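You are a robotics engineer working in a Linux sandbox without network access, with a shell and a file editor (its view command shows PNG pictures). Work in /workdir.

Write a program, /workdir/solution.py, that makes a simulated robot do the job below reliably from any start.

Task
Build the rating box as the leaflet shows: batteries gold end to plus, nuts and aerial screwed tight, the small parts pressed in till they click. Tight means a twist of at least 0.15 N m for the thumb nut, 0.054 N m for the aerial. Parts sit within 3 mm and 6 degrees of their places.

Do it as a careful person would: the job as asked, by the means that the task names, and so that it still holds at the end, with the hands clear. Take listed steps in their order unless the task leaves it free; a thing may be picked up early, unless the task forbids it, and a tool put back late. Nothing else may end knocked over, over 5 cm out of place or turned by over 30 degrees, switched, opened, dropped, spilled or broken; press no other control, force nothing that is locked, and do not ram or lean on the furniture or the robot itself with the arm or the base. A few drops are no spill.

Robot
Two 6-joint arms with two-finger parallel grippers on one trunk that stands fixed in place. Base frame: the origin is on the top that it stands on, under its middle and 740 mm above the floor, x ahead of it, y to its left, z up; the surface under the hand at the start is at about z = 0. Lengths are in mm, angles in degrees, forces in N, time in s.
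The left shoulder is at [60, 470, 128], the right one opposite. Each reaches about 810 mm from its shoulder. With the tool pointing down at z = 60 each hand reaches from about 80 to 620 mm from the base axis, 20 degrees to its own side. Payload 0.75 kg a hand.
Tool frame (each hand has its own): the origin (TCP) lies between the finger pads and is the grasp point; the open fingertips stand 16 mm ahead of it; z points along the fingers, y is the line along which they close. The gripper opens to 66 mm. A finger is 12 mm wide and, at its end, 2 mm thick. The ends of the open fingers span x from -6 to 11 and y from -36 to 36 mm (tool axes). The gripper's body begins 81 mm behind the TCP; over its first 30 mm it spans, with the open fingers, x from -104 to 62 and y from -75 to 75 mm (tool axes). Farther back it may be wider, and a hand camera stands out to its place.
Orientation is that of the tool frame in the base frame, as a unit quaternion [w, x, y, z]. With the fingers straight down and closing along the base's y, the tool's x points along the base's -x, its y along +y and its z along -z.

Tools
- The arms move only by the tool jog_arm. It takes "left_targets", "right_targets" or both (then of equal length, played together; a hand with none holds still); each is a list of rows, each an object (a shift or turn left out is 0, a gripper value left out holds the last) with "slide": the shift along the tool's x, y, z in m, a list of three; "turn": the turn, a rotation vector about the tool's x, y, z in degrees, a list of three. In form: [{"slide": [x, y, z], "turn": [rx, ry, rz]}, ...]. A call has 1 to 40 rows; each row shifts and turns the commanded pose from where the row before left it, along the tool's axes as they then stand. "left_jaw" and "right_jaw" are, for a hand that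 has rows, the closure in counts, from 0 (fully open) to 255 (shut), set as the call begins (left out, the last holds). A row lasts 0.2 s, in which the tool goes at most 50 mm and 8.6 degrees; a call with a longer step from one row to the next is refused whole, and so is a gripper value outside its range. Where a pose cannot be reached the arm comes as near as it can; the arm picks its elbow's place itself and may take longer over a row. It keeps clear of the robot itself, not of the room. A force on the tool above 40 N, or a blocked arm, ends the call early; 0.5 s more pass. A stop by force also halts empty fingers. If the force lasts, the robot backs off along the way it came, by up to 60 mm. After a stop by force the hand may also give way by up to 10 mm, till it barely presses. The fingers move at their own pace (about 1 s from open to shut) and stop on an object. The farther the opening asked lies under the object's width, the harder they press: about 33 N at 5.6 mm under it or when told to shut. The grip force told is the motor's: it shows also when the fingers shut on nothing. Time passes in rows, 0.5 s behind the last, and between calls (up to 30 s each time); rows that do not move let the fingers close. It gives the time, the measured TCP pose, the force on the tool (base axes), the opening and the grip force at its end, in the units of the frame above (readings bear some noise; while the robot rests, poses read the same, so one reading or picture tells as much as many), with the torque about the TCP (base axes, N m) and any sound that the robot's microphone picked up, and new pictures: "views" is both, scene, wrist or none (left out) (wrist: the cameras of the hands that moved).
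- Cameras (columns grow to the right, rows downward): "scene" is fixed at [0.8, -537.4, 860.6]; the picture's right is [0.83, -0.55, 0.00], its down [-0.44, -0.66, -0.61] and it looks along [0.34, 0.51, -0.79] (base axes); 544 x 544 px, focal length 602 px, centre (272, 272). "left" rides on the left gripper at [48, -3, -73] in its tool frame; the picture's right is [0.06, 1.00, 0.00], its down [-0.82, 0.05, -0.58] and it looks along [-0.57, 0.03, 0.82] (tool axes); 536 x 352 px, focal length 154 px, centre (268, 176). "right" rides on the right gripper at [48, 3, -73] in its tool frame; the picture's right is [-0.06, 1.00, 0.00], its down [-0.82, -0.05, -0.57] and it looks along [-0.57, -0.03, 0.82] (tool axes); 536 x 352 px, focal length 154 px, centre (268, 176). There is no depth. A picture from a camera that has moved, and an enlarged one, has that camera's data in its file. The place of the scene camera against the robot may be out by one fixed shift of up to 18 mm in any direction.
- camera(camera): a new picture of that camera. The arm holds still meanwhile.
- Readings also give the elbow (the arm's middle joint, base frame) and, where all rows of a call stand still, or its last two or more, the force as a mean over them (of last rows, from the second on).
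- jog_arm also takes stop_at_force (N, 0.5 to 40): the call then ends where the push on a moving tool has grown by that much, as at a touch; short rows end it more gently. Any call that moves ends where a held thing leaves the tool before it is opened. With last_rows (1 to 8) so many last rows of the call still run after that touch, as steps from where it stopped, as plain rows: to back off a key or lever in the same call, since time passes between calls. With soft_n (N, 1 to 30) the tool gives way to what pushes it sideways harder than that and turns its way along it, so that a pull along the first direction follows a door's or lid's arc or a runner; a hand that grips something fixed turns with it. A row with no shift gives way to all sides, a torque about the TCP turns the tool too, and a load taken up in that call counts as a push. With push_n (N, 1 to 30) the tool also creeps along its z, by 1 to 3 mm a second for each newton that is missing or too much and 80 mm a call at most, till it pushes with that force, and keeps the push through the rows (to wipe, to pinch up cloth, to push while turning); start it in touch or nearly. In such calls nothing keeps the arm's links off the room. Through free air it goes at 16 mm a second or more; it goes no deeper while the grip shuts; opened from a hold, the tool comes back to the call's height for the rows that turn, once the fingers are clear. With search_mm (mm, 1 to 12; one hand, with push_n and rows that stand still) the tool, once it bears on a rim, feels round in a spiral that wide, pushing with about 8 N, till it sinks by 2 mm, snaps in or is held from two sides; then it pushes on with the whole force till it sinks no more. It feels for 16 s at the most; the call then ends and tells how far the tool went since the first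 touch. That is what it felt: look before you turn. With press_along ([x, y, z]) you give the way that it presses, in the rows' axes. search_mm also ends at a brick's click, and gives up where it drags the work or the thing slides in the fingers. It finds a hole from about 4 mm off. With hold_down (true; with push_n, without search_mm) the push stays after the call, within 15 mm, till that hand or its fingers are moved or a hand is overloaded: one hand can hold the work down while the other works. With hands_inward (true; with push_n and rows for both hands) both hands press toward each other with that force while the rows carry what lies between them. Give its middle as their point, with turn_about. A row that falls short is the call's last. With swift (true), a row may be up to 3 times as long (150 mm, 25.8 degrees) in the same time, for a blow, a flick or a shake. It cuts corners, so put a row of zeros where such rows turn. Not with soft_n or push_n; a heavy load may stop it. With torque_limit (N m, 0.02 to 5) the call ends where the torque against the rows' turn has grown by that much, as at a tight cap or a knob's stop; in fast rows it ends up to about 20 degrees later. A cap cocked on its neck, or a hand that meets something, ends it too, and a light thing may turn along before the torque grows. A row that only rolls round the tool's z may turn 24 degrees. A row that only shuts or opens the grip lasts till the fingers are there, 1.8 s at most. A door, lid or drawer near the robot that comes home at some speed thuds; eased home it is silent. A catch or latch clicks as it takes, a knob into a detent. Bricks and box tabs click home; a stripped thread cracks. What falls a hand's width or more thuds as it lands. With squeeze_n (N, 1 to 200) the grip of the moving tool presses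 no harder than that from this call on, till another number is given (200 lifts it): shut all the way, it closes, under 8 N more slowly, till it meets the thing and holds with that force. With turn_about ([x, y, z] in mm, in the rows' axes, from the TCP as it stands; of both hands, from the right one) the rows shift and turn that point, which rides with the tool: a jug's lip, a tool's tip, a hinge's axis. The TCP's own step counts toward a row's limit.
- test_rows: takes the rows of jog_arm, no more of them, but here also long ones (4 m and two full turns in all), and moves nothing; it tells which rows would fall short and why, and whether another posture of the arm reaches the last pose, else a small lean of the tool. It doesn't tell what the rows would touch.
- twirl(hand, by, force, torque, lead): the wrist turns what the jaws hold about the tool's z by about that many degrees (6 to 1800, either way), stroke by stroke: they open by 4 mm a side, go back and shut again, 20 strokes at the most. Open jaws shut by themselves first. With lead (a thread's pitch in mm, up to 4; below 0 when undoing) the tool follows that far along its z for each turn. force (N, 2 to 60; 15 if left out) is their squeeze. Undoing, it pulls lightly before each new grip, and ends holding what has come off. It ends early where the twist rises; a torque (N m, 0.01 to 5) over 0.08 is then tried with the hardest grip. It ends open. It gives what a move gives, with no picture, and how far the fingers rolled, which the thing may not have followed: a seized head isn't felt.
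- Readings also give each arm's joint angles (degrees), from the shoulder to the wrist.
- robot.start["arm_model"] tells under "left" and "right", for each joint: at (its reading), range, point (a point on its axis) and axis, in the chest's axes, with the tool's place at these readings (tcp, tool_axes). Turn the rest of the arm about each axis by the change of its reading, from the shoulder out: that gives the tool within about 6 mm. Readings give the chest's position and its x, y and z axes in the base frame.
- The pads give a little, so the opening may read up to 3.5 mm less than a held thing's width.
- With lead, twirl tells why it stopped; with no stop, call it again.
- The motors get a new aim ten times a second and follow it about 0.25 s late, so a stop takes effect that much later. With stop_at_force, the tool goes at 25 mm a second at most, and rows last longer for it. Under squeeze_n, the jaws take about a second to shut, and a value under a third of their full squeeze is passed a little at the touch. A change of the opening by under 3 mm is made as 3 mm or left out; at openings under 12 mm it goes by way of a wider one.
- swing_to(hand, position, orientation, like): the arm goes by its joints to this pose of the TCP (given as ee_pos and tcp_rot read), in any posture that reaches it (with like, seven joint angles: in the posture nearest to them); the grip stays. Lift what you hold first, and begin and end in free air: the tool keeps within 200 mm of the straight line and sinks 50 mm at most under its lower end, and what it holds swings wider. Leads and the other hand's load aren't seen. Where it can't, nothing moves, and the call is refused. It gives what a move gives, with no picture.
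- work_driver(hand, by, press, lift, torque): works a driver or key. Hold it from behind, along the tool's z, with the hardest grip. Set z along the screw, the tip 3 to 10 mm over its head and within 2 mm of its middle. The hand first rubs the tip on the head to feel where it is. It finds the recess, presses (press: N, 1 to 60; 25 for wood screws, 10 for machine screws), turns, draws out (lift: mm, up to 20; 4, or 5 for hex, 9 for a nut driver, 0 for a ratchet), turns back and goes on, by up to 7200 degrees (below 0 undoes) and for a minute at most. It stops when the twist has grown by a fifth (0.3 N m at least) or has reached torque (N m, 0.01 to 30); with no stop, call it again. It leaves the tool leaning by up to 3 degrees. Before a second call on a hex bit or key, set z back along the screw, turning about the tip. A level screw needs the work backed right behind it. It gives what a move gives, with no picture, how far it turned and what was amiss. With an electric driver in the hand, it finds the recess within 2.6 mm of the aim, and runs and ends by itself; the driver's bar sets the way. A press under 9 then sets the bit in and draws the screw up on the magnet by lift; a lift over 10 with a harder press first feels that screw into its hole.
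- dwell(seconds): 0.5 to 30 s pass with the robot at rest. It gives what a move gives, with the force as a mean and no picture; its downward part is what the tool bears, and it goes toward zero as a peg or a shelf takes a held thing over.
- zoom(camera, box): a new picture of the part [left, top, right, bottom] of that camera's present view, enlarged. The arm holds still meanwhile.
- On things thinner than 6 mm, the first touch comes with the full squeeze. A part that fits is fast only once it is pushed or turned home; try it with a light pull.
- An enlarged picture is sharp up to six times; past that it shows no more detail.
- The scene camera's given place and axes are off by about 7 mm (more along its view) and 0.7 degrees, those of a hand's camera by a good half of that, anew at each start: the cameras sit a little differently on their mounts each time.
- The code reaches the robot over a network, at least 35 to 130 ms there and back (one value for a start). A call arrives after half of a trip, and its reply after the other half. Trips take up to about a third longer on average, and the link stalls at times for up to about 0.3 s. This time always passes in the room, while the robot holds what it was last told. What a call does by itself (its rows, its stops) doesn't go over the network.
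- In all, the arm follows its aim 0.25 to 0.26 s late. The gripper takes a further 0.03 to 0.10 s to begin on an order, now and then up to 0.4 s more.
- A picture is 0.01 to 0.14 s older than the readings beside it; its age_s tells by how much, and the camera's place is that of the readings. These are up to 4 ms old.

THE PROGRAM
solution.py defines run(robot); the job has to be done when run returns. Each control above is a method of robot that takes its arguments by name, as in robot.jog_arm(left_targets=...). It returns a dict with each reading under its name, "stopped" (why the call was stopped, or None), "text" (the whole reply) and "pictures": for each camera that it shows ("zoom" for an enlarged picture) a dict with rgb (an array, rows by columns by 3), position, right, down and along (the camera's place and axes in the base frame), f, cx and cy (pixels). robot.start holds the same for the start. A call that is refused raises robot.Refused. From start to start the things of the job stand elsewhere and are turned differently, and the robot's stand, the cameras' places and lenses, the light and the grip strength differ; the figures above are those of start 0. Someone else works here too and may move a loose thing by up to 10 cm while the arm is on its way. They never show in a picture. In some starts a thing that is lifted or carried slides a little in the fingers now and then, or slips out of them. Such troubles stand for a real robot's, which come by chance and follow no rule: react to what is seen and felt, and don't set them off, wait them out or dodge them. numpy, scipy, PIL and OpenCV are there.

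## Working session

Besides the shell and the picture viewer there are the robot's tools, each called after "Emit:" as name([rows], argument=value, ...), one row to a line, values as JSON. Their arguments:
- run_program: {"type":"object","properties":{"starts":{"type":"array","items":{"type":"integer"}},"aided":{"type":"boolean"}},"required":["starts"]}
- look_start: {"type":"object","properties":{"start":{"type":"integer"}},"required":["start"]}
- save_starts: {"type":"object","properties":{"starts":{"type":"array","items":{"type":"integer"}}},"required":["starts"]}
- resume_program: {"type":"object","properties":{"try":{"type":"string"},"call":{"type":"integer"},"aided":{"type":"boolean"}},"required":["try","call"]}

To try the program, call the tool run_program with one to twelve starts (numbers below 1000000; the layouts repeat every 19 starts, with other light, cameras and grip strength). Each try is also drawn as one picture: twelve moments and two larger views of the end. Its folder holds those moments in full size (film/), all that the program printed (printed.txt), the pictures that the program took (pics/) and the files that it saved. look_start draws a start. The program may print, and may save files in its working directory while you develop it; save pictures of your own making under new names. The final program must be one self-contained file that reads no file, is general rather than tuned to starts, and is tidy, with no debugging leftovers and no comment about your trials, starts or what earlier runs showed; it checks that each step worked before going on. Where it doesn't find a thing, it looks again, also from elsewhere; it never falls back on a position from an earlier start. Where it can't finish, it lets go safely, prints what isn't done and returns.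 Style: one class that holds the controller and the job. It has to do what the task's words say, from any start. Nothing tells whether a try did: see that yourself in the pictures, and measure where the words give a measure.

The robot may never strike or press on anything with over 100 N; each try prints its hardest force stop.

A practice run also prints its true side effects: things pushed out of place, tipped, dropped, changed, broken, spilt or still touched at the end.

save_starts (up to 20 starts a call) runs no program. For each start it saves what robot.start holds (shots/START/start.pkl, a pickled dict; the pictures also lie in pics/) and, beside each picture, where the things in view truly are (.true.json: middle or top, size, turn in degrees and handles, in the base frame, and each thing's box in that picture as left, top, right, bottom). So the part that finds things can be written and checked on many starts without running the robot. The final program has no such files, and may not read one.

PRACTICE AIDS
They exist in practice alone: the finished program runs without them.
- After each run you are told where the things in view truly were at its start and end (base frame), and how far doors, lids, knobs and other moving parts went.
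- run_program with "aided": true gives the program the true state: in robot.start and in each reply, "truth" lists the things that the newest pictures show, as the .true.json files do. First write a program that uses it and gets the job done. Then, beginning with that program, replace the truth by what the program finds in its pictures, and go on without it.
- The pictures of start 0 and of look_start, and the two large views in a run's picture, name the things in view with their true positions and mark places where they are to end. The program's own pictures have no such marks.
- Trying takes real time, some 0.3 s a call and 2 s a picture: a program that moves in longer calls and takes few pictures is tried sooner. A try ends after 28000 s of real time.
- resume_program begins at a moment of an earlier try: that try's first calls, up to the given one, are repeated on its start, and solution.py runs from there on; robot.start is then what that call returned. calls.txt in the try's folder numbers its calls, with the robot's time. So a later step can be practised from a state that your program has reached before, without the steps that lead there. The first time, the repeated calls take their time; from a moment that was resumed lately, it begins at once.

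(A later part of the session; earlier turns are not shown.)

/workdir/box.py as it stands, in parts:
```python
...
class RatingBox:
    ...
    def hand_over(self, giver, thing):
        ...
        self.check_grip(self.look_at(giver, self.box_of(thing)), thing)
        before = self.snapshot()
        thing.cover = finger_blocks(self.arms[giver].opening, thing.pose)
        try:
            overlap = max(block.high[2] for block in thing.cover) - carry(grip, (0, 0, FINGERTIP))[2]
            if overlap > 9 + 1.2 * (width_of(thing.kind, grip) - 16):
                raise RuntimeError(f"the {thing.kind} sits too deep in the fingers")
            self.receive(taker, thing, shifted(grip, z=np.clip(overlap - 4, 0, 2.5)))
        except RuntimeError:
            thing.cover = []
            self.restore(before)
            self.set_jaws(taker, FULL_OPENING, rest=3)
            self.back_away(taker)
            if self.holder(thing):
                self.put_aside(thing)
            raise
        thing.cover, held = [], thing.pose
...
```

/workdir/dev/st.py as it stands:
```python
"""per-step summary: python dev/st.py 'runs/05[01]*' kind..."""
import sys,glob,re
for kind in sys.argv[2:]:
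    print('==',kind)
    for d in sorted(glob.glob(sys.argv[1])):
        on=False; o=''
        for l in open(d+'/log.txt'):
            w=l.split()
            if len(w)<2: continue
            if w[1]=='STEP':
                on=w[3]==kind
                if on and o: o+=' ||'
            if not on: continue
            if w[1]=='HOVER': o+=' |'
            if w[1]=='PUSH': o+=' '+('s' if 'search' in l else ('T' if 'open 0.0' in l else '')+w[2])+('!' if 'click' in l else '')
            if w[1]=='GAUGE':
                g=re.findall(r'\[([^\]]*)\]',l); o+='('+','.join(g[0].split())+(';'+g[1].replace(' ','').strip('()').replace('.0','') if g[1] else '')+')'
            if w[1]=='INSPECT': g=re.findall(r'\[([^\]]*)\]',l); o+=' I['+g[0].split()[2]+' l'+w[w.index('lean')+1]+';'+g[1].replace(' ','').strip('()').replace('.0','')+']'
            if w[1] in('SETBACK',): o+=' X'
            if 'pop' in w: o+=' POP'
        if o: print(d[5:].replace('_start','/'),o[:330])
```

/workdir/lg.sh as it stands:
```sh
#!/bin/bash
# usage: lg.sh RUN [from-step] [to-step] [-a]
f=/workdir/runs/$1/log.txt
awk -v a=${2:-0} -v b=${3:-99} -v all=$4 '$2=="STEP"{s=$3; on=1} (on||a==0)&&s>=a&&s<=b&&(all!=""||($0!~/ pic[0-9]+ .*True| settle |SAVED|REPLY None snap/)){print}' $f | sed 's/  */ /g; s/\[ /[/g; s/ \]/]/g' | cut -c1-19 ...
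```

```bash
cd /workdir && cat src/d_class.py
```

```text
# ---------------------------------------------------------------- the controller and the job

JOINT_ERROR = (0.4, 0.4, 0.4, 2.5, 2.5, 2.5)
JOINT_PLAY = np.array([0.08, 0.12, 0.12, 0.6, 0.6, 0.4])
JOINT_GIVE = (0.0, 0.08, 0.12, 1.2, 1.2, 0.0)
BASE_ERROR = (4.0, 4.0, 2.5)
MOUNT_ERROR = (3.5, 3.0, 4.5, 0.3, 0.3, 0.3)
JUST_SET = (0.5, 0.5, 2.0, 2.0, 2.0, 1.0)  # how far from its seat a small part may be when it is let go
STANDOFF = 42.0  # above a grip, where the hand stops to look
JAW_SLACK = 12.0
STOPOVER_COST = 4.0
FINGER_BOX = [134, 100, 402, 276]
OVERVIEW_BOX = [148, 0, 388, 158]
VIEWS = (  # x, y to the hand's own side, yaw, pitch; the second round looks behind the tall things
    ((250, 120, 0, 0), (310, 120, 0, -25), (310, 370, 0, -25), (250, 370, 0, 0), (190, 300, 0, 10), (160, 120, 0, 10)),
    ((400, 330, -90, -10), (420, 200, -90, -25), (420, 400, -45, -20), (280, 250, -90, -10), (180, 230, -90, -10), (230, 330, 90, 0)))


class RatingBox:
    """Keeps one joint estimate of the arms' errors and the things' poses, and does the job with it."""

    def __init__(self, robot):
        self.robot = robot
        self.covariance = np.zeros((0, 0))
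        self.arms = {hand: self.new_arm(hand) for hand in SIDE}
        self.things = [self.new_thing(kind) for kind in KINDS]
        self.chassis, self.hood, self.board = self.things[:3]
        self.fixtures = [(SHAPES["mast"], pose())] + [(SHAPES["arm base"], pose(*at[:2])) for at in SHOULDER.values()]
        self.clutter = np.ones(GRID_SIZE, bool)
        self.rehearsal = None
        self.clicked = self.box_adrift = False

    def new_slot(self, deviations):
        first = len(self.covariance)
        self.covariance = block_diag(self.covariance, np.diag(np.square(deviations)))
        return slice(first, len(self.covariance))

    def new_thing(self, kind):
        return SimpleNamespace(kind=kind, shape=SHAPES[kind], parent=None, pose=None, slot=self.new_slot(np.zeros(6)),
                               last_place=np.array([300.0, 0.0, 0.0]), lay=pose(), decoys=[], attempts=[], cover=[], fitted=False)

    def new_arm(self, hand):
        start = self.robot.start
        q = read_joints(hand, start)
        mount = inverse(tool_at(hand, q)) @ camera_pose(start["pictures"][hand])
        return SimpleNamespace(
            q=q, aim=q - SAG * weight_torques(hand, q), lead=np.zeros(6), opening=start[hand + "_opening"],
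            force=np.zeros(3), torque=np.zeros(3), load=None, errors=np.zeros(21), given_mount=mount, seen_at=q, red_gain=1.0,
            focus=start["pictures"][hand]["f"], size=np.array(start["pictures"][hand]["rgb"].shape[1::-1]),
            slot=self.new_slot(np.concatenate([JOINT_ERROR, JOINT_PLAY, JOINT_GIVE, BASE_ERROR])),
            camera=SimpleNamespace(parent=hand, pose=mount, slot=self.new_slot(MOUNT_ERROR)))

    # ------------------------------------------------------------ the estimate

    def bend(self, hand, q):
        """How far the joints truly are from these readings."""
        errors = self.arms[hand].errors
        return errors[:6] + errors[6:12] + errors[12:18] * weight_torques(hand, q)

    def locate(self, frame):
        """The true pose of a hand, camera or thing, and how it moves with each estimated error."""
        effects = np.zeros((6, len(self.covariance)))
        if frame is None:
            return np.eye(4), effects
        if isinstance(frame, str):
            arm = self.arms[frame]
            q = arm.q + self.bend(frame, arm.q)
            joints = joint_effects(frame, q)
            effects[:, arm.slot] = np.hstack([joints, joints, joints * weight_torques(frame, arm.q), np.eye(6, 3)])
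            return shifted(tool_at(frame, q), *arm.errors[18:]), effects
        parent, effects = self.locate(frame.parent)
        placed = parent @ frame.pose
        effects = levered(effects, placed[:3, 3] - parent[:3, 3])
        effects[:, frame.slot] += np.kron(np.eye(2), parent[:3, :3])
        return placed, effects

    def where(self, frame):
        return self.locate(frame)[0]

    def holder(self, thing):
        return thing.parent if isinstance(thing.parent, str) else None

    def root(self, thing):
        """The thing at the bottom of the assembly that this one belongs to."""
        return thing if thing.parent is None or self.holder(thing) else self.root(thing.parent)

    def known(self):
        return [thing for thing in self.things if self.root(thing).pose is not None]

    def put(self, thing, parent, placed, deviations):
        """Starts a new estimate of a thing's pose in its parent's frame."""
        thing.parent, thing.pose = parent, placed
        self.pin(thing.slot)
        self.loosen(thing, deviations)

    def pin(self, slot):
        self.covariance[slot] = 0
        self.covariance[:, slot] = 0

    def loosen(self, thing, deviations, pivot=(0, 0, 0)):
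        """Allows for a thing having shifted, and turned about this point of it."""
        changes = levered(np.diag(deviations), thing.pose[:3, :3] @ np.negative(pivot))
        self.covariance[thing.slot, thing.slot] += changes @ changes.T

    def rattle(self, hand, kept):
        """Forgets all but this share of where the joints lie within their play."""
        arm = self.arms[hand]
        play = slice(arm.slot.start + 6, arm.slot.start + 12)
        arm.errors[6:12] *= kept
        self.covariance[play] *= kept
        self.covariance[:, play] *= kept
        self.covariance[play, play] += np.diag((1 - kept ** 2) * JOINT_PLAY ** 2)

    def snapshot(self):
        frames = self.known() + [arm.camera for arm in self.arms.values()]
        return self.covariance.copy(), [(frame, frame.pose) for frame in frames], [arm.errors.copy() for arm in self.arms.values()]

    def restore(self, snapshot):
        covariance, frames, errors = snapshot
        self.covariance = covariance.copy()
        for frame, placed in frames:
            if frame.pose is not None:
                frame.pose = placed
        for arm, each in zip(self.arms.values(), errors):
            arm.errors = each.copy()

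    def against_camera(self, picture, frame):
        """A frame's pose, and its movement relative to the picture's camera for each estimated error."""
        picture.camera, camera_effects = self.locate(self.arms[picture.hand].camera)
        placed, effects = self.locate(frame)
        return placed, effects - levered(camera_effects, placed[:3, 3] - picture.camera[:3, 3])

    def absorb(self, effects, fit, floor, final=True):
        """Takes an edge fit into the estimate; floor is the covariance that no fit gets below."""
        damping = np.linalg.inv(np.eye(6) + fit.certainty @ floor)
        certainty, evidence = damping @ fit.certainty, damping @ fit.evidence
        shared = self.covariance @ effects.T
        gain = shared @ np.linalg.inv(np.eye(6) + certainty @ effects @ shared)
        change = gain @ evidence
        for arm in self.arms.values():
            arm.errors += change[arm.slot]
        for frame in self.known() + [arm.camera for arm in self.arms.values()]:
            frame.pose = displaced(frame.pose, change[frame.slot])
        if final:
            covariance = self.covariance - gain @ certainty @ shared.T
            self.covariance = (covariance + covariance.T) / 2

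    # ------------------------------------------------------------ seeing

    def develop(self, hand, shot):
        """Turns a hand camera's shot into a picture to measure in."""
        arm = self.arms[hand]
        self.rattle(hand, math.exp(-norm(arm.q - arm.seen_at) / 150 - 0.002))
        arm.seen_at = arm.q
        rgb = cv2.GaussianBlur(shot["rgb"] * np.float32([arm.red_gain, 1, 1]), (0, 0), 0.8)
        picture = SimpleNamespace(hand=hand, rgb=rgb, focus=shot["f"], centre=np.array([shot["cx"], shot["cy"]]) - 0.5,
                                  q=arm.q, camera=arm.camera.pose, free=np.ones(rgb.shape[:2], bool))
        for side in (-1, 1):
            blot(picture.free, picture, finger_slices(arm.opening, side, (16, -44)), 1 + picture.focus / 150)
            blot(picture.free, picture, finger_root(arm.opening, side), 4)
        picture.camera = self.where(arm.camera)
        picture.colours = colour_maps(rgb, picture.free, picture.camera[2, 3] < 250)
        return picture

    def measure_mount(self, pictures):
        """Finds where a camera sits on its hand, from pictures of the fingers at different openings."""
        camera = self.arms[pictures[0][0].hand].camera
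        shifts = np.mgrid[-14:14.1:1.4, -11.2:11.3:1.4, -16.8:16.9:1.4].reshape(3, -1).T
        contrast = 0
        for picture, opening in pictures:
            picture.camera, picture.free[:] = camera.pose, True
            lines = finger_edges(opening)[::2]
            normals = edge_offsets(picture, lines[:, :3], lines[:, 3:6], 1)[0]
            normals *= np.sign(((project(picture, lines[:, :3]) - project(picture, finger_core(lines, opening))) * normals)
                               .sum(1, keepdims=True))
            pixels = project(picture, lines[:, :3] - shifts[:, None])
            light = np.log(picture.rgb.mean(2) + 10)
            outside, inside = (light[pixel_at(light, pixels + 4 * way * normals)[:2]] for way in (1, -1))
            contrast = contrast + np.clip(outside - inside, -0.5, 0.5).mean(1)
        self.put(camera, camera.parent, shifted(camera.pose, *shifts[contrast.argmax()]), MOUNT_ERROR)
        for reach, (picture, opening) in [(5, pictures[0]), (5, pictures[1])] * 2 + [(2, each) for each in pictures]:
            tool, effects = self.against_camera(picture, picture.hand)
            fit = fit_edges(picture, placed_edges(tool, finger_edges(opening)), tool[:3, 3],
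                            effects @ self.covariance @ effects.T, np.zeros(6), np.linspace(reach, 1.8, 4))
            self.absorb(effects, fit, np.diag(np.square([0.08, 0.08, 0.08, 0.15, 0.15, 0.15])), final=reach == 2)
        return fit.share > 0.6

    def blocked(self, picture, points, thing, placed):
        """Which of these points on a thing in this pose lie behind another thing, or behind the other hand's fingers."""
        eye = picture.camera[:3, 3]
        covered = np.zeros(len(points), bool)
        pixels = project(picture, points)
        others = [other for other in self.known() if other is not thing and not (thing.fitted and other is thing.parent)]
        for shape, at in [(other.shape, self.where(other)) for other in others] + [(thing.cover, placed)]:
            if shape:
                box = project(picture, carry(at, corners(*bounds(shape))))
                if (box.max(0) > pixels.min(0)).all() and (box.min(0) < pixels.max(0)).all():
                    covered |= hidden(shape, carry(inverse(at), points), carry(inverse(at), eye))
        return covered

    def surround(self, picture, thing):
        """How well each pixel would do as the ground round a thing."""
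        own = picture.colours[COLOURS.index(OWN_COLOUR[thing.kind])]
        blends_in = thing.parent is self.hood and OWN_COLOUR[thing.kind] == OWN_COLOUR["hood"]
        return np.maximum(picture.colours[-1], 0.7) * (1 - own * (not blends_in))

    def edges_of(self, picture, thing, placed, change):
        """The edges of a thing that the picture would show after this displacement, at its pose before it."""
        moved = displaced(placed, change)
        eye = picture.camera[:3, 3]
        edges = outline(thing.shape, carry(inverse(moved), eye), min(4.0 * norm(placed[:3, 3] - eye) / picture.focus, 3.0))
        edges = edges[in_view(picture, carry(moved, edges[:, :3]))]
        if len(edges):
            edges = edges[~self.blocked(picture, carry(moved, edges[:, :3]), thing, moved)]
        return placed_edges(placed, edges)

    def match(self, picture, thing, placed, spread, tries, least):
        """Looks for a thing near a pose, by its colours and then its edges.

        Gives None if less than this share of it is in view, and else the best fit, with a score for its colours.
        """
        pattern = pattern_in(picture, thing.shape, placed)
        if pattern is None:
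            return None
        clear = ~self.blocked(picture, pattern.points, thing, placed)
        if pattern.weights[clear & in_view(picture, pattern.points)].sum() < least:
            return None
        pattern = SimpleNamespace(points=pattern.points[clear], colours=pattern.colours[clear],
                                  weights=pattern.weights[clear] / pattern.weights[clear].sum())
        origin, surround, chance = placed[:3, 3], self.surround(picture, thing), np.random.default_rng(0)
        reach = np.clip(2.0 * picture.focus / norm(origin - picture.camera[:3, 3]), 3, 10)
        scale = root_of(spread)
        best = SimpleNamespace(merit=-1.0, score=0.0, share=0.0)
        for attempt in range(tries):
            if attempt % 4 == 0:
                start, score = best_change(picture, pattern, origin, spread, surround, chance)
                edges = self.edges_of(picture, thing, placed, start)
            else:
                start = (attempt > 1) * (best.change + scale @ chance.normal(0, 0.4, 6))
            if (score < (0.5 if tries > 1 else 0.56) and not self.holder(thing)) or len(edges) < 12:
                return best
            fit = fit_edges(picture, edges, origin, spread, start, np.linspace(reach * (1 - attempt % 2 / 2) + 0.5, 1.8, 5))
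            points = carry(displaced(placed, fit.change) @ inverse(placed), pattern.points)
            fit.seen = pattern.weights @ in_view(picture, points)
            fit.score = 0.5 + (likeness(picture, pattern, points, surround) - 0.5) / max(fit.seen, 0.3)
            fit.merit = fit.score + fit.share - 0.004 * norm(np.linalg.pinv(scale, 1e-4) @ fit.change) ** 2
            best = max(best, fit, key=lambda each: each.merit)
        edges = self.edges_of(picture, thing, placed, best.change)
        if len(edges) >= 12:
            vars(best).update(vars(fit_edges(picture, edges, origin, spread, best.change, (2.5, 1.8, 1.8))))
        return best

    def track(self, picture, thing, least=0.3):
        """Measures a thing that should be in the picture.

        Gives the share of its edges that fit, 0 if it is not there, or None if too little of it shows.
        """
        before = self.snapshot()
        for last in (False, True):
            placed, effects = self.against_camera(picture, thing)
            fit = self.match(picture, thing, placed, effects @ self.covariance @ effects.T, 16, least)
            if fit is None or fit.share < (0.42 if fit.score > 0.6 else 0.6 if self.holder(thing) else 0.78):
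                self.restore(before)
                return fit and 0.0
            sight = placed[:3, 3] - picture.camera[:3, 3]
            floor = np.diag(np.square([0.12] * 3 + [math.degrees(0.35 / fit.extent) + 0.03] * 3))
            floor[:3, :3] += np.outer(sight, sight) * (0.5 * norm(sight) / picture.focus / fit.extent + (0.15 if thing.cover else 0.006)) ** 2
            final = last or (norm(fit.change[:3]) < 5 and norm(fit.change[3:]) < 2)
            self.absorb(effects, fit, floor, final)
            if final:
                picture.camera = self.where(self.arms[picture.hand].camera)
                return fit.share

    def open_table(self, picture, but=None):
        """The pixels that neither the robot nor a known thing covers."""
        allowed = picture.free.copy()
        for shape, placed in self.fixtures + [(thing.shape, self.where(thing)) for thing in self.known() if thing is not but]:
            for solid in shape[:3]:
                top = min(solid.high[2], max(picture.camera[2, 3] - 120, 60))
                blot(allowed, picture, carry(placed, rim_points(solid, top)), 0)
        return allowed

    def levels(self, picture):
        """The heights at which a stray thing may lie, each with the pixels that would show it there."""
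        found = [(0.0, self.open_table(picture))]
        for base in [self.hood] if self.hood.fitted else [self.hood, self.chassis] + [self.board] * self.board.fitted:
            if self.root(base).pose is not None and not self.holder(base):
                top = carry(self.where(base), corners(base.shape[0].low, base.shape[0].high)[1::2])
                beside = picture.free.copy()
                blot(beside, picture, top + (0, 0, 10), 0)
                found.append((top[:, 2].mean(), picture.free & ~beside))
        return found

    def spot(self, picture, thing, rests, allowed, tries=1):
        """Where on the table the picture may show this thing: (score, pose), the best first."""
        found = []
        for rest in rests:
            for guess, deviations in table_guesses(picture, thing.kind, rest, allowed, self.surround(picture, thing)):
                self.put(thing, None, guess, (300, 300, 0, 0, 0, 0))
                effects = self.against_camera(picture, thing)[1]
                spread = effects @ self.covariance @ effects.T
                sideways = np.eye(6)[[0, 1, 5]]
                spread -= spread @ sideways.T @ np.linalg.solve(sideways @ spread @ sideways.T + 1e-3 * np.eye(3), sideways @ spread)
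                spread += np.diag(np.square(deviations))
                fit = self.match(picture, thing, guess, spread, tries, 0.35)
                if fit is not None and fit.score > 0.6:
                    flat = displaced(guess, fit.change * (1, 1, 0, 0, 0, 1))
                    edges = 0.3 if tries == 1 else 0.6
                    found.append((((1 - edges) * fit.score + edges * fit.share) * (0.9 + 0.1 * fit.seen), flat))
                thing.pose = None
        return sorted(found, key=lambda each: -each[0])
```

```bash
cd /workdir && for d in runs/05[27]*; do grep -A200 "SETBACK" $d/log.txt | grep -E "SETBACK|FOUND" | grep -v "no hand" | sed "s/^/${d:5:3}\/${d##*start} /; s/RuntimeError: //; s/'//g; s/, drift, send, take_in//" | cut -c1-190; done
```

```text
052/22 243 SETBACK the hood slipped out of the fingers [rise, glide]
052/22 248 FOUND hood ([413.0, -9.0, 27.0], 0) pics 69-69 true [([405.0, -6.0, 28.0], 0)]
052/31 123 SETBACK the radio is not where it was [close_look]
052/31 135 FOUND radio ([265.0, 259.0, 8.0], 2) pics 40-44 true [([262.0, 266.0, 8.0], 0)]
052/31 599 SETBACK the knob slipped out of the fingers [travel, glide]
052/31 611 FOUND knob ([381.0, -244.0, 9.0], 0) pics 117-121 true [([384.0, -239.0, 9.0], 0)]
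052/33 152 SETBACK the fingers missed the board []
052/33 164 FOUND board ([198.0, 429.0, 22.0], 0) pics 36-40 true [([207.0, 428.0, 22.0], 0)]
052/33 209 SETBACK the fingers missed the board []
052/33 221 FOUND board ([198.0, 429.0, 22.0], 0) pics 46-50 true [([207.0, 428.0, 22.0], 0)]
052/33 265 SETBACK the fingers missed the board []
052/33 277 FOUND board ([198.0, 430.0, 22.0], 0) pics 56-60 true [([207.0, 428.0, 22.0], 0)]
052/33 321 SETBACK the fingers missed the board []
052/33 333 FOUND board ([199.0, 432.0, 4.0], 179) pics 66-70 true [([207.0, 428.0, 22.0], 0)]
052/34 286 SETBACK the hood would not go in []
052/34 290 FOUND hood ([133.0, 88.0, 28.0], 0) pics 70-70 true [([130.0, 90.0, 28.0], 0)]
052/34 784 SETBACK the aerial did not stay in its place [inspect]
052/34 795 FOUND aerial ([423.0, 199.0, 7.0], 89) pics 152-156 true [([417.0, 206.0, 8.0], 90)]
052/35 415 SETBACK the red is not where it was [close_look]
052/35 427 FOUND red ([51.0, -219.0, 12.0], 4) pics 77-81 true [([46.0, -216.0, 12.0], 0)]
052/36 698 SETBACK a pose is out of reach [rise, line_to, joints_for]
057/52 139 SETBACK the radio is not where it was [close_look]
057/52 152 FOUND radio ([115.0, 116.0, 9.0], 30) pics 41-45 true [([116.0, 113.0, 8.0], 29)]
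057/56 133 SETBACK the battery slipped out of the fingers [hover, settle]
057/56 147 FOUND battery ([365.0, -72.0, 18.0], 87) pics 42-46 true [([366.0, -71.0, 27.0], 11), ([374.0, -135.0, 21.0], 11)]
057/56 281 SETBACK the hood slipped out of the fingers [travel, glide]
057/56 286 FOUND hood ([492.0, 37.0, 27.0], 0) pics 76-77 true [([491.0, 38.0, 28.0], 0)]
057/56 329 SETBACK the hood slipped out of the fingers [rise, glide]
057/56 333 FOUND hood ([175.0, -77.0, 28.0], 0) pics 86-86 true [([176.0, -74.0, 28.0], 0)]
057/58 404 SETBACK the nut slipped out of the fingers [rise, glide]
057/58 419 FOUND nut ([106.0, -46.0, 11.0], 90) pics 88-92 true [([107.0, -49.0, 11.0], 90), ([327.0, 85.0, 62.0], 0)]
057/59 262 SETBACK the nut slipped out of the fingers [travel, glide]
057/59 273 FOUND nut ([279.0, -207.0, 9.0], 0) pics 61-65 true [([134.0, -181.0, 9.0], 0), ([278.0, -203.0, 9.0], 0)]
057/59 381 SETBACK the nut slipped out of the fingers [rise, glide]
057/59 394 FOUND nut ([174.0, -184.0, 9.0], 180) pics 77-81 true [([174.0, -180.0, 9.0], 180), ([295.0, -106.0, 62.0], 0)]
057/60 153 SETBACK the board slipped out of the fingers [hover, settle]
057/60 168 FOUND board ([328.0, 11.0, 10.0], 178) pics 48-52 true [([316.0, 25.0, 31.0], 13)]
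057/62 268 SETBACK the nut is not where it was [close_look]
057/62 283 FOUND nut ([123.0, 125.0, 9.0], 1) pics 77-81 true [([123.0, 129.0, 9.0], 0), ([272.0, -309.0, 9.0], 0)]
057/63 474 SETBACK the red slipped out of the fingers [travel, glide]
057/63 485 FOUND red ([228.0, -212.0, 15.0], 84) pics 94-98 true [([224.0, -215.0, 14.0], 81)]
057/63 706 SETBACK the left hand missed the lens [receive]
057/64 49 SETBACK the battery slipped out of the fingers [hover, settle]
057/64 106 FOUND battery None pics 20-45 true [([349.0, 183.0, 23.0], 26), ([419.0, 384.0, 15.0], 11)]
057/64 106 SETBACK the battery is nowhere to be seen []
057/64 118 FOUND battery ([349.0, 177.0, 18.0], 78) pics 46-50 true [([349.0, 183.0, 23.0], 26), ([419.0, 384.0, 15.0], 11)]
057/64 644 SETBACK a pose is out of reach [hover, settle, <genexpr>, joints_for]
057/71 524 SETBACK the yellow is not where it was [close_look]
057/71 536 FOUND yellow ([593.0, -179.0, 12.0], 2) pics 95-99 true [([598.0, -183.0, 12.0], 0)]
```

```bash
cd /workdir && cat > dev/gk.py <<'EOF'
"""kinematic vs gauge vs true height at pushes"""
import sys,glob,re,collections,numpy as np
SEAT=dict(battery=21.4,board=24,radio=31.3,buzzer=31,hood=37.2,nut=62,knob=62,lens=58,aerial=90.3); D=collections.defaultdict(list)
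for d in sorted(sum((glob.glob(p) for p in sys.argv[1:]),[])):
    for l in open(d+'/log.txt'):
        w=l.split()
        if len(w)<2: continue
        if w[1]=='STEP': k=w[3]
        if w[1]=='PUSH' and 'off' in l: kin=float(re.findall(r'\[([^\]]*)\]',l)[0].split()[2]); f=w[2]
        if w[1]=='GAUGE':
            g=re.findall(r'\[([^\]]*)\]',l)
            if g[1].count('(')==1:
                z,t=eval(g[1]); D[k if k in SEAT else 'button'].append((kin,float(g[0].split()[2]),z-SEAT.get(k,54),t,float(f),d[5:],w[0]))
for k,v in D.items():
    a=np.array([x[:5] for x in v]); ok=(a[:,3]<13)&(a[:,4]<9); a=a[ok]; e=a[:,:2]-a[:,2:3]
    s=lambda x:f'{np.median(x):5.1f} sd{x.std():4.1f} [{x.min():5.1f},{x.max():5.1f}]'
    print(f'{k:8}{len(a):4} kin',s(e[:,0]),' gauge',s(e[:,1]),' max',s(e.max(1)),' mean',s(e.mean(1)))
EOF
python dev/gk.py 'runs/052*' 'runs/057*' 'runs/050*'; ./lg.sh 057_start52 3 3 | cut -c1-150 | head -60
```

```text
battery   55 kin   0.1 sd 1.4 [ -5.7,  2.4]  gauge  -0.1 sd 1.1 [ -3.7,  2.5]  max   0.3 sd 0.9 [ -1.0,  2.5]  mean  -0.0 sd 1.0 [ -3.2,  2.4]
board     43 kin   0.6 sd 0.6 [ -1.6,  1.5]  gauge   0.6 sd 1.5 [ -3.6,  1.6]  max   0.7 sd 0.3 [  0.2,  1.6]  mean   0.6 sd 0.8 [ -1.6,  1.2]
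radio     33 kin  -0.1 sd 0.7 [ -1.7,  1.9]  gauge   0.0 sd 0.8 [ -2.4,  1.0]  max   0.0 sd 0.7 [ -1.3,  1.9]  mean  -0.1 sd 0.7 [ -1.8,  1.2]
buzzer    31 kin   0.1 sd 0.8 [ -1.5,  1.7]  gauge   0.1 sd 0.6 [ -1.3,  1.4]  max   0.2 sd 0.7 [ -1.1,  1.7]  mean   0.0 sd 0.7 [ -1.3,  1.2]
hood      36 kin  -0.6 sd 1.0 [ -5.2,  2.2]  gauge  -0.5 sd 1.0 [ -5.2,  0.7]  max  -0.4 sd 1.0 [ -5.2,  2.2]  mean  -0.5 sd 1.0 [ -5.2,  1.4]
nut       70 kin  -0.6 sd 0.9 [ -3.5,  1.0]  gauge  -0.5 sd 0.6 [ -1.9,  0.9]  max  -0.3 sd 0.6 [ -1.9,  1.0]  mean  -0.5 sd 0.7 [ -2.5,  0.8]
button    74 kin   0.0 sd 1.0 [ -2.4,  2.8]  gauge   0.3 sd 1.0 [ -2.6,  2.5]  max   0.4 sd 0.9 [ -1.6,  2.8]  mean   0.1 sd 0.9 [ -2.1,  2.6]
knob       8 kin  -0.3 sd 0.5 [ -0.7,  0.9]  gauge  -0.3 sd 0.6 [ -0.9,  1.0]  max  -0.3 sd 0.5 [ -0.7,  1.0]  mean  -0.3 sd 0.5 [ -0.8,  1.0]
lens      40 kin   1.1 sd 0.5 [  0.0,  2.3]  gauge   1.2 sd 1.5 [ -4.6,  2.8]  max   1.6 sd 0.6 [  0.0,  2.8]  mean   1.2 sd 0.8 [ -1.7,  2.3]
aerial    27 kin  -1.8 sd 0.8 [ -3.7, -0.0]  gauge  -2.5 sd 0.8 [ -4.2, -1.0]  max  -1.7 sd 0.7 [ -3.7, -0.0]  mean  -2.2 sd 0.7 [ -3.8, -0.6]
136 STEP 3 radio
136 PLAN radio left cost 1.0 final True from [185. 109. -0.] to [360. 104. 23.] pitch 0 0s
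138 pic39 radio False score 0.54 share 0.00 moved [0. -0. -0. -0. -0. 0.]
139 pic40 radio False score 0.54 share 0.01 moved [0. -0. -0. -0. -0. -0.]
139 pic40 radio False score 0.54 share 0.00 moved [0. -0. -0. -0. -0. -0.]
139 SETBACK RuntimeError: the radio is not where it was ['close_look']
146 SIGHTED [41, 42, 43] [(0.76, 37, [113, 115, 8]), (0.73, 56, [352, 195, 22]), (0.7, 96, [348, 187, 21]), (0.7, 0, [362, 197, 18])]
151 EXAMINE [44, 45] [(0.71, 37, [114, 113, 8]), (0.64, 0, [112, 113, 8]), (0.61, 180, [112, 113, 8]), (0.54, 56, [113, 111, 12])]
152 FOUND radio ([115.0, 116.0, 9.0], 30) pics 41-45 true ['([116.0, 113.0, 8.0], 29)']
152 PLAN radio left cost 3.7 final True from [119. 119. 2.] to [360. 105. 23.] pitch 10 0s
167 CLASP radio True open 24.7 pad [2.6 -0. 12.]
180 HOVER off [-0.2 0.8 10.] lean 0.3 pad [3.2 -0.2 10.6] q [57. 23. 94. -16. 55. -111.] truetilt [2]
181 PUSH 5 off [1.1 0.5 2.9] lean 0.3 F [-0.1 -1.2 3.8] open 24.7 
182 GAUGE [1.2 -0.2 3.1] lean 1 pic 50 true [(35.0, 2)]
183 PUSH 10 off [0.8 0.3 2.5] lean 0.3 F [-0.5 -0.6 12.9] open 24.7 
184 PUSH 15 off [-0.5 -0. -1.7] lean 0.3 F [0.3 -1.5 15.9] open 24.7 click
187 LETGO z 21.0 rose [-2.5 4.1 23.1]
188 INSPECT off [-0.5 0.4 -3.] lean 5.5 pic 51 true [(31.0, 1)]
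189 TRUE chassis [362.0, 137.0] -88.0 | radio [34. 1. 31.] yaw 0 tilt 1
```

```bash
cd /workdir && python dev/st.py 'runs/05[027]*' battery radio buzzer red orange yellow green blue knob lens | grep -E "^==|T8|T20| 20\(| 20 |POP" | cut -c1-300; python dev/st.py 'runs/05[027]*' radio board hood | awk 'gsub(/\|/,"|")>1 || / s/ || /^==/' | cut -c1-260
```

```text
== battery
050/6  | 5(-0.3,-0.4,4.8;25,13) 10 15 20(-0.1,-0.1,2.5;23,13) I[0.2 l1.5;23,13] T8! T20! I[-0.1 l1.1;22,10] || | 5(-1.1,1.,3.2;25,12) 10 15 20(-0.3,0.4,2.7;23,12) I[1.6 l0.4;23,12] T8! T20! I[2.6 l0.1;21,10]
052/22  | 5(0.9,0.,3.;25,10) 10! I[-0.3 l1.3;21,10] || | 5(1.3,-0.1,3.2;26,11) 10 15 20(-0.1,-0.3,0.1;23,11) I[0.6 l1.2;23,11] T8! T20! I[-0.6 l0.1;21,11]
052/33  | 5(0.4,0.2,3.3;26,33) 10 15 20(0.4,-0.2,0.8;23,33) I[0.2 l0.4;23,33] T8! T20! I[-0.8 l1.4;21,34] || | 5(0.6,0.2,3.1;25,11) 10! I[-1.2 l1.8;21,11]
057/58  | 5(0.6,0.3,3.4;25,14) 10 15 20(0.6,-0.1,1.7;23,14) I[1.2 l1.1;23,2] T8! T20! I[-1.5 l1.3;21,40] || | 5(0.9,-0.,3.7;26,11) 10! I[-0.5 l0.1;22,7]
057/64  X X | 5(0.3,0.1,2.4;25,35) 10 15 20(0.2,-0.5,1.2;24,35) I[2.5 l5.1;24,35] T8! T20! I[-1. l2.8;22,33] || | 5(1.,-0.1,3.2;26,19) 10! I[-0.3 l0.8;22,19]
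== radio
== buzzer
== red
052/22  | 5(-1.1,0.4,9.1;63,3) s(-1.2,-0.1,1.7;56,3) 10 15 20(-1.6,0.1,1.5;56,5) I[0.5 l1.2;55,0] T8 T20! I[-0.7 l1.5;54,0]
057/65  | 5(0.,-0.5,8.3;63,5) s(0.4,-0.4,1.1;55,5) 10 15 20(-0.9,-0.1,0.8;55,5) I[-0.2 l2.1;55,0] T8! T20! I[-1.2 l1.7;54,0]
== orange
050/7  | 5(-1.4,-0.2,10.8;65,3) s(0.1,0.4,1.5;56,2) 10 15 20(-1.2,1.,1.;56,2) I[1.3 l0.4;55,0] T8 T20! I[0.7 l0.7;54,0]
052/22  | 5(-1.2,0.9,11.3;65,4) s(0.1,0.8,11.;64,5) 10 15 20(0.4,0.9,10.8;64,7) | 5(-0.8,0.3,12.;65,6) s(2.3,-1.1,5.5;58,9) 10 15 20(2.,-1.,4.9;58,10) I[0.8 l1.0;55,0] T8! T20! I[0.2 l0.7;54,0]
057/52  | 5(-0.6,0.8,10.1;64,4) s(0.1,-0.1,2.1;56,5) 10 15 20(0.4,0.1,1.9;55,5) I[0.8 l1.6;55,0] T8! T20! I[-0.2 l1.6;54,0]
057/64  | 5(-2.4,1.,11.9;65,3) s(-1.5,0.2,10.9;64,9) 10 15 20(1.2,-0.4,4.1;62,28) I[3.8 l3.4;59,22] T8 T20! I[-0.1 l1.2;54,0]
057/71  | 5(-1.4,0.5,5.6;59,3) 10 15 20(0.1,-0.2,1.9;56,4) I[1.2 l0.8;55,0] T8! T20! I[-0.4 l2.1;54,0]
== yellow
052/22  | 5(-1.7,0.2,8.7;63,5) s(-0.4,0.1,1.9;56,4) 10 15 20(-5.,1.4,-0.8;55,4) | 5! I[-1.2 l0.7;54,0]
057/52  | 5(-3.,2.,11.1;65,4) | 5(-0.5,-0.4,10.1;63,7) s(1.3,-0.6,1.8;55,1) 10 15 20(1.5,-0.7,1.7;55,2) I[0.4 l0.9;55,0] T8! T20! I[-1. l1.0;54,0]
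057/64  | 5(-2.7,1.3,11.2;65,3) s(-2.,0.7,6.7;59,24) 10 15 20(-2.8,1.4,4.9;59,23) X 4 | 5! I[-0. l1.4;54,0]
== green
050/7  | 5(-3.1,1.8,-1.6;55,1) 10 15 20(-2.1,1.,-1.6;55,2) I[0.8 l0.3;55,0] T8! T20! I[0.6 l0.2;54,0]
057/52  | 5(0.5,-0.3,1.2;55,5) 10 15 20(1.1,-0.5,0.9;55,4) I[0.9 l1.1;55,0] T8 T20! I[0.1 l0.9;54,0]
057/64  | 5(-1.,0.5,-0.2;55,4) 10 15 20(-0.2,0.2,-0.7;55,3) I[1.2 l3.3;55,0] T8! T20! I[0.7 l2.7;54,0]
057/71  | 5(1.1,-0.1,9.1;63,4) s(0.8,-0.9,3.1;57,4) 10 15 20(0.8,-0.7,2.8;56,5) I[1.3 l1.6;55,0] T8 T20! I[0.1 l2.1;54,0]
== blue
057/52  | 5(0.7,-0.,1.5;55,5) 10 15 20(0.2,-0.3,1.5;55,5) I[-0.1 l1.5;55,0] T8! T20! I[-0.7 l2.3;54,0]
057/59  | 5(-0.2,-0.,2.4;57,3) 10 15 20(-0.4,0.1,2.2;57,4) I[-0.3 l2.6;55,0] T8 T20! I[-1.1 l2.4;54,0]
== knob
== lens
== radio
050/10  | 5(1.,0.4,5.5;36,1) s! I[1.1 l2.0;31,0]
050/11  | 5(-0.7,-0.1,3.7;35,2) s! I[-1.8 l4.7;31,1]
050/5  | 5(-0.7,-0.4,3.8;35,0) s! I[-0. l1.3;31,0]
050/6  | 5(-0.7,0.,4.9;36,2) s! I[-0.6 l3.1;31,2]
050/7  | 5(1.2,0.4,3.9;35,2) s! I[-0.5 l3.4;31,2]
050/8  | 5(-0.6,-0.1,3.6;35,0) s! I[-0.6 l1.1;31,0]
050/9  | 5(1.4,0.2,4.5;35,2) s! I[1. l0.7;31,1]
052/20  4 | 5(-0.4,-0.1,3.6;35,1) s! I[-0.5 l1.2;31,1]
052/21  | 5(-0.7,-0.5,4.4;35,2) s! I[0.3 l1.1;32,2]
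052/25  | 5(-0.7,-0.2,4.2;35,2) s! I[-0.6 l0.6;31,1]
052/31  X | 5(0.5,0.3,4.3;35,1) s! I[0. l2.0;31,1]
052/32  | 5(-0.9,0.1,4.3;35,2) s(-0.7,0.1,4.1;35,1) | 5(-0.5,0.2,4.2;35,2) s! I[0.1 l1.0;31,1]
052/35  | 5(-0.6,-0.1,4.;35,3) s! I[-0.9 l2.6;31,2]
052/36  | 5(0.3,0.5,3.7;35,1) s! I[0.4 l1.0;31,1]
057/56  | 5(1.3,0.1,4.7;35,2) s! I[-1.5 l1.3;31,1]
057/58  4 | 5(-0.7,0.1,4.2;35,2) s(-0.1,0.1,1.3;33,2) 10! I[-0.7 l1.3;31,1]
057/59  | 5(-1.2,-0.2,4.2;35,2) s! I[-0.5 l1.6;31,1]
057/61  | 5(-0.7,0.,3.5;35,2) s! I[-0.3 l0.8;32,1]
057/65  | 5(-0.8,-0.1,3.6;35,2) s! I[-0.2 l1.0;31,1]
== board
052/34  | 5(1.1,-0.1,5.3;29,1) s(2.3,0.2,0.3;24,0) I[1.2 l0.9;24,0]
057/52  | 5(0.9,-0.,3.7;27,4) s(0.8,-0.3,0.9;24,0) I[0.7 l0.8;24,0]
057/57  | 5(0.2,0.4,4.7;28,1) s(-0.,-0.2,0.9;24,0) I[-0.2 l0.4;24,0]
057/58  | 5(1.1,1.1,7.;30,0) s(-1.,0.2,0.5;24,0) I[0.9 l0.5;24,0]
057/60  | 5(2.1,-1.1,3.6;31,1) s(-0.6,-1.1,-3.3;24,0) | 5(-2.1,-1.1,-3.6;24,1) s(1.4,-1.3,-3.5;24,0) | 5(0.5,1.3,7.4;31,1) s(-1.,-1.8,-3.3;24,0) | 5(-0.8,0.6,6.8;30,1) s(0.,-1.5,-3.2;24,1) X X X X X X X X X X X X X
057/62  | 5(0.8,0.7,6.5;30,1) s(0.5,0.6,0.6;24,0) I[0.3 l0.6;24,0]
== hood
052/21  | 5(1.3,-0.4,15.1;53,0) s(-0.7,0.3,0.2;38,0) I[-0. l0.2;38,0]
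052/31  | 5(1.4,1.2,10.3;47,2) s(-1.,-0.8,0.3;38,0) I[0.3 l0.1;38,0]
052/34  | 5(-2.3,-0.7,8.3) s(-0.6,2.1,8.6) | 5(-1.4,-0.1,8.3) s(-0.,2.7,8.7) | 5(-1.7,-0.,8.4) s(-1.3,2.8,8.4) 4 X | 5(1.,-0.7,1.2;38,1) I[0.3 l0.1;38,0]
052/38  | 5(1.5,0.9,15.3;53,1) s(-2.3,-2.,8.8;46,3) | 5(-1.3,0.4,0.2;38,1) I[0.1 l0.1;38,0]
057/57  | 5(1.6,1.2,15.6;53,1) s(-2.4,-2.,9.9;47,2) | 5(-1.3,0.2,0.8;38,0) I[0.3 l0.2;38,0]
```

```bash
cd /workdir && cp -r src src_bak7 && cat dev/ed.py; grep -n "def cheapest" -A4 src/*.py; grep -n "def pointing_down" -A5 src/a_head.py; grep -n "^GAPS\|^LARGE\|^ON_HOLDERS\|^LAID_OUT\|^DECK\|^ROUND" -A1 src/*.py | cut -c1-200; grep -n "def clearance" -A10 src/*.py | cut -c1-200;  grep -n "def cells_of" -A5 src/*.py | cut -c1-200; grep -n "def height_map" -A16 src/*.py | cut -c1-200; sed -n 176,196p src/b_shapes.py; sed -n 345,356p src/b_shapes.py; grep -n "last_place" src/*.py dev/*.py | cut -c1-140
```

```text
import re
def sub(f,a,b,n=1):
    s=open('/workdir/src/'+f).read(); assert s.count(a)>=1,(f,a); open('/workdir/src/'+f,'w').write(s.replace(a,b) if n==0 else s.replace(a,b,n))
def method(f,name,new):
    s=open('/workdir/src/'+f).read(); m=re.search(r'    def '+name+r'\(.*?(?=\n    def |\n    # ---|\n\ndef |\Z)',s,re.S); assert m,name
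    open('/workdir/src/'+f,'w').write(s[:m.start()]+(new.strip('\n')+'\n'+s[m.end():] if new else s[m.end()+1:]))
def func(f,name,new):
    s=open('/workdir/src/'+f).read(); m=re.search(r'^def '+name+r'\(.*?(?=\n\n\n|\n?\Z)',s,re.S|re.M); assert m,name
    open('/workdir/src/'+f,'w').write(s[:m.start()]+(new.strip('\n')+s[m.end():] if new else s[m.end()+3:]))
src/a_head.py:68:def cheapest(options):
src/a_head.py-69-    """The option with the lowest cost, which is the first item of each."""
src/a_head.py-70-    return min(options, key=lambda option: option[0], default=(math.inf,))
src/a_head.py-71-
src/a_head.py-72-
73:def pointing_down(x, y, z, yaw=0.0, pitch=0.0):
74-    """A tool pose with the fingers down; pitch leans it about the closing axis."""
75-    return pose(x, y, z, rz=yaw) @ pose(ry=180.0 + pitch)
76-
77-
78-# ---------------------------------------------------------------- the arms
src/b_shapes.py:171:DECK = 9.3  # top of the chassis plate
src/b_shapes.py-172-ROOF = 43.7  # top of the hood, from its own foot
--
src/b_shapes.py:224:LARGE = ("chassis", "hood", "board")
src/b_shapes.py:225:ROUND = ("battery", "buzzer", "nut", "knob", "lens", "aerial") + BUTTON_COLOURS
src/b_shapes.py-226-KINDS = ("chassis", "hood", "board", "battery", "battery", "radio", "buzzer", "nut", "nut") + BUTTON_COLOURS + ("knob", "lens", "aerial")
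src/b_shapes.py:227:ON_HOLDERS = ("board", "battery", "aerial")
src/b_shapes.py:228:LAID_OUT = {"board": pose(z=18), "battery": pose(z=15, ry=90), "lens": pose(z=20, rx=180),
src/b_shapes.py-229-            "aerial": pose(z=4)}
--
src/c_vision.py:253:GAPS = (0, 2, 4, 8, 14, 24)  # the sideways clearances that are told apart
src/c_vision.py-254-
src/c_vision.py:283:def clearance(room, clouds, margins):
src/c_vision.py-284-    """The widest of GAPS that each cloud of points keeps from the room; -1 where it runs into it."""
src/c_vision.py-285-    cells = cells_of(clouds)
src/c_vision.py-286-    levels = sum(((clouds[..., 2] - margins) > layer[cells]).all(-1).astype(int) for layer in room)
src/c_vision.py-287-    return np.array((-1,) + GAPS)[levels]
src/c_vision.py-288-
src/c_vision.py-289-
src/c_vision.py-290-def leaflet_foot(covered):
src/c_vision.py-291-    """The pose of the leaflet's lower edge, from a map with 1 for paper and -1 for bare table; None if there is none."""
src/c_vision.py-292-    probes = np.mgrid[-28:100:8, -244:245:12].reshape(2, -1).T
src/c_vision.py-293-    inside = (probes[:, 0] > 0) & (np.abs(probes[:, 1]) < 210)
src/c_vision.py:256:def cells_of(points):
src/c_vision.py-257-    """The indices of the map's cells under these points."""
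src/c_vision.py-258-    cells = np.rint((points[..., :2] - GRID_ORIGIN) / GRID_STEP).astype(int)
src/c_vision.py-259-    return tuple(np.moveaxis(np.clip(cells, 0, np.array(GRID_SIZE) - 1), -1, 0))
src/c_vision.py-260-
src/c_vision.py-261-
src/c_vision.py:271:def height_map(bodies):
src/c_vision.py-272-    """The height of the topmost of these (shape, pose) over each cell."""
src/c_vision.py-273-    heights = np.zeros(GRID_SIZE, np.float32)
src/c_vision.py-274-    points = grid_points() + (0, 0, 1000)
src/c_vision.py-275-    for shape, placed in bodies:
src/c_vision.py-276-        window = tuple(slice(index.min(), index.max() + 1) for index in cells_of(carry(placed, corners(*bounds(shape)))))
src/c_vision.py-277-        origins = carry(inverse(placed), points[window].reshape(-1, 3))
src/c_vision.py-278-        depth = first_hit(shape, origins, np.tile(-placed[2, :3], (len(origins), 1)))[0]
src/c_vision.py-279-        heights[window] = np.maximum(heights[window], 1000 - depth.reshape(heights[window].shape))
src/c_vision.py-280-    return heights
src/c_vision.py-281-
src/c_vision.py-282-
src/c_vision.py-283-def clearance(room, clouds, margins):
src/c_vision.py-284-    """The widest of GAPS that each cloud of points keeps from the room; -1 where it runs into it."""
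src/c_vision.py-285-    cells = cells_of(clouds)
src/c_vision.py-286-    levels = sum(((clouds[..., 2] - margins) > layer[cells]).all(-1).astype(int) for layer in room)
src/c_vision.py-287-    return np.array((-1,) + GAPS)[levels]
BUTTON_HOLES = tuple(-74.0 + 35.0 * index for index in range(5))
ROW = 4.0  # y of the hood's row of holes
LEAFLET_LEAN = 60.0
KNOB_SHAFT, LENS_HOLE, AERIAL_STUD = -113.3, 98.0, 122.0
RADIO_SOCKET, BUZZER_SOCKET = -24.3, 28.0

SHAPES = {
    "chassis": [block("dark", (-172, 172), (-36, 36), (0, DECK))]
    + [block("dark", about(x, 11.8), (-24.5, 24.5), (DECK, 12.2), "") for x in STUDS]
    + [drum("metal", 3.0, (12, 64.2), "v", (x, 0)) for x in STUDS]
    + [drum("pale", 4.1, (DECK, 20), "tv", (x, y)) for x in (16, 104) for y in (-14, 14)]
    + [drum("pale", 2.0, (20, 26), "v", at) for at in ((16, -14), (104, 14))]
    + [block("metal", about(x + end, 1.35), (-6.05, 6.05), (DECK, 24.4), "t") for x in CELLS for end in (-27.4, 27.4)]
    + [block("red", about(x + 21.1, 4.4), about(-16.2, 4.4), on(DECK), "t") for x in CELLS],
    "hood": [block("pale", (-167.2, 167.2), (-28.1, 28.1), (0, ROOF))]
    + [drum("dark", 10.1, on(ROOF), "h", (x, ROW)) for x in BUTTON_HOLES]
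    + [drum("dark", 3.3, on(ROOF), "h", (x, 0)) for x in STUDS]
    + [drum("dark", 4.6, on(ROOF), "h", (LENS_HOLE, ROW)),
       drum("brass", 2.5, (ROOF, 53), "v", (AERIAL_STUD, ROW)),
       drum("metal", 2.85, (ROOF, 55), "tv", (KNOB_SHAFT, ROW)),
       block("dark", (-91.3, 83.3), (-24, -13.4), on(ROOF), "t")],
    lean = 0.7 if kind in ("battery", "aerial") else 0.05
    return shift, shift, 1.0 if kind in ON_HOLDERS else 0.2, lean, lean, turn


# The leaflet's steps: what goes where on which base.
STEPS = ([("battery", "chassis", pose(x, 0, 20.8, ry=90)) for x in CELLS]
         + [("board", "chassis", pose(60, 0, 20)), ("radio", "board", pose(RADIO_SOCKET, 0, 2)),
            ("buzzer", "board", pose(BUZZER_SOCKET, 0, 2.6)), ("hood", "chassis", pose(z=DECK))]
         + [("nut", "hood", pose(x, 0, ROOF)) for x in STUDS]
         + [(colour, "hood", pose(x, ROW, ROOF - 11)) for colour, x in zip(BUTTON_COLOURS, BUTTON_HOLES)]
         + [("knob", "hood", pose(KNOB_SHAFT, ROW, ROOF + 0.6)), ("lens", "hood", pose(LENS_HOLE, ROW, ROOF - 5.2)),
            ("aerial", "hood", pose(AERIAL_STUD, ROW, ROOF))])
src/d_class.py:42:                               last_place=np.array([300.0, 0.0, 0.0]), lay=pose(), decoys=[], attempts=[], cover=[], fitte
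src/f_survey.py:142:        thing.last_place = self.where(thing)[:3, 3]
src/f_survey.py:173:            return norm((middle - thing.last_place)[:2]) + abs(yaw)
src/h_handle.py:187:        root.last_place, self.box_adrift = self.where(root)[:3, 3], True
dev/devbox.py:77:                s.log('DROPPED',th.kind,'from',th.last_place.round()); raise RuntimeError('dropped')
dev/devbox.py:157:        vars(t).setdefault("cover",[]); vars(t).setdefault("lay",pose()); vars(t).setdefault("decoys",[]); vars(t).setdefa
```

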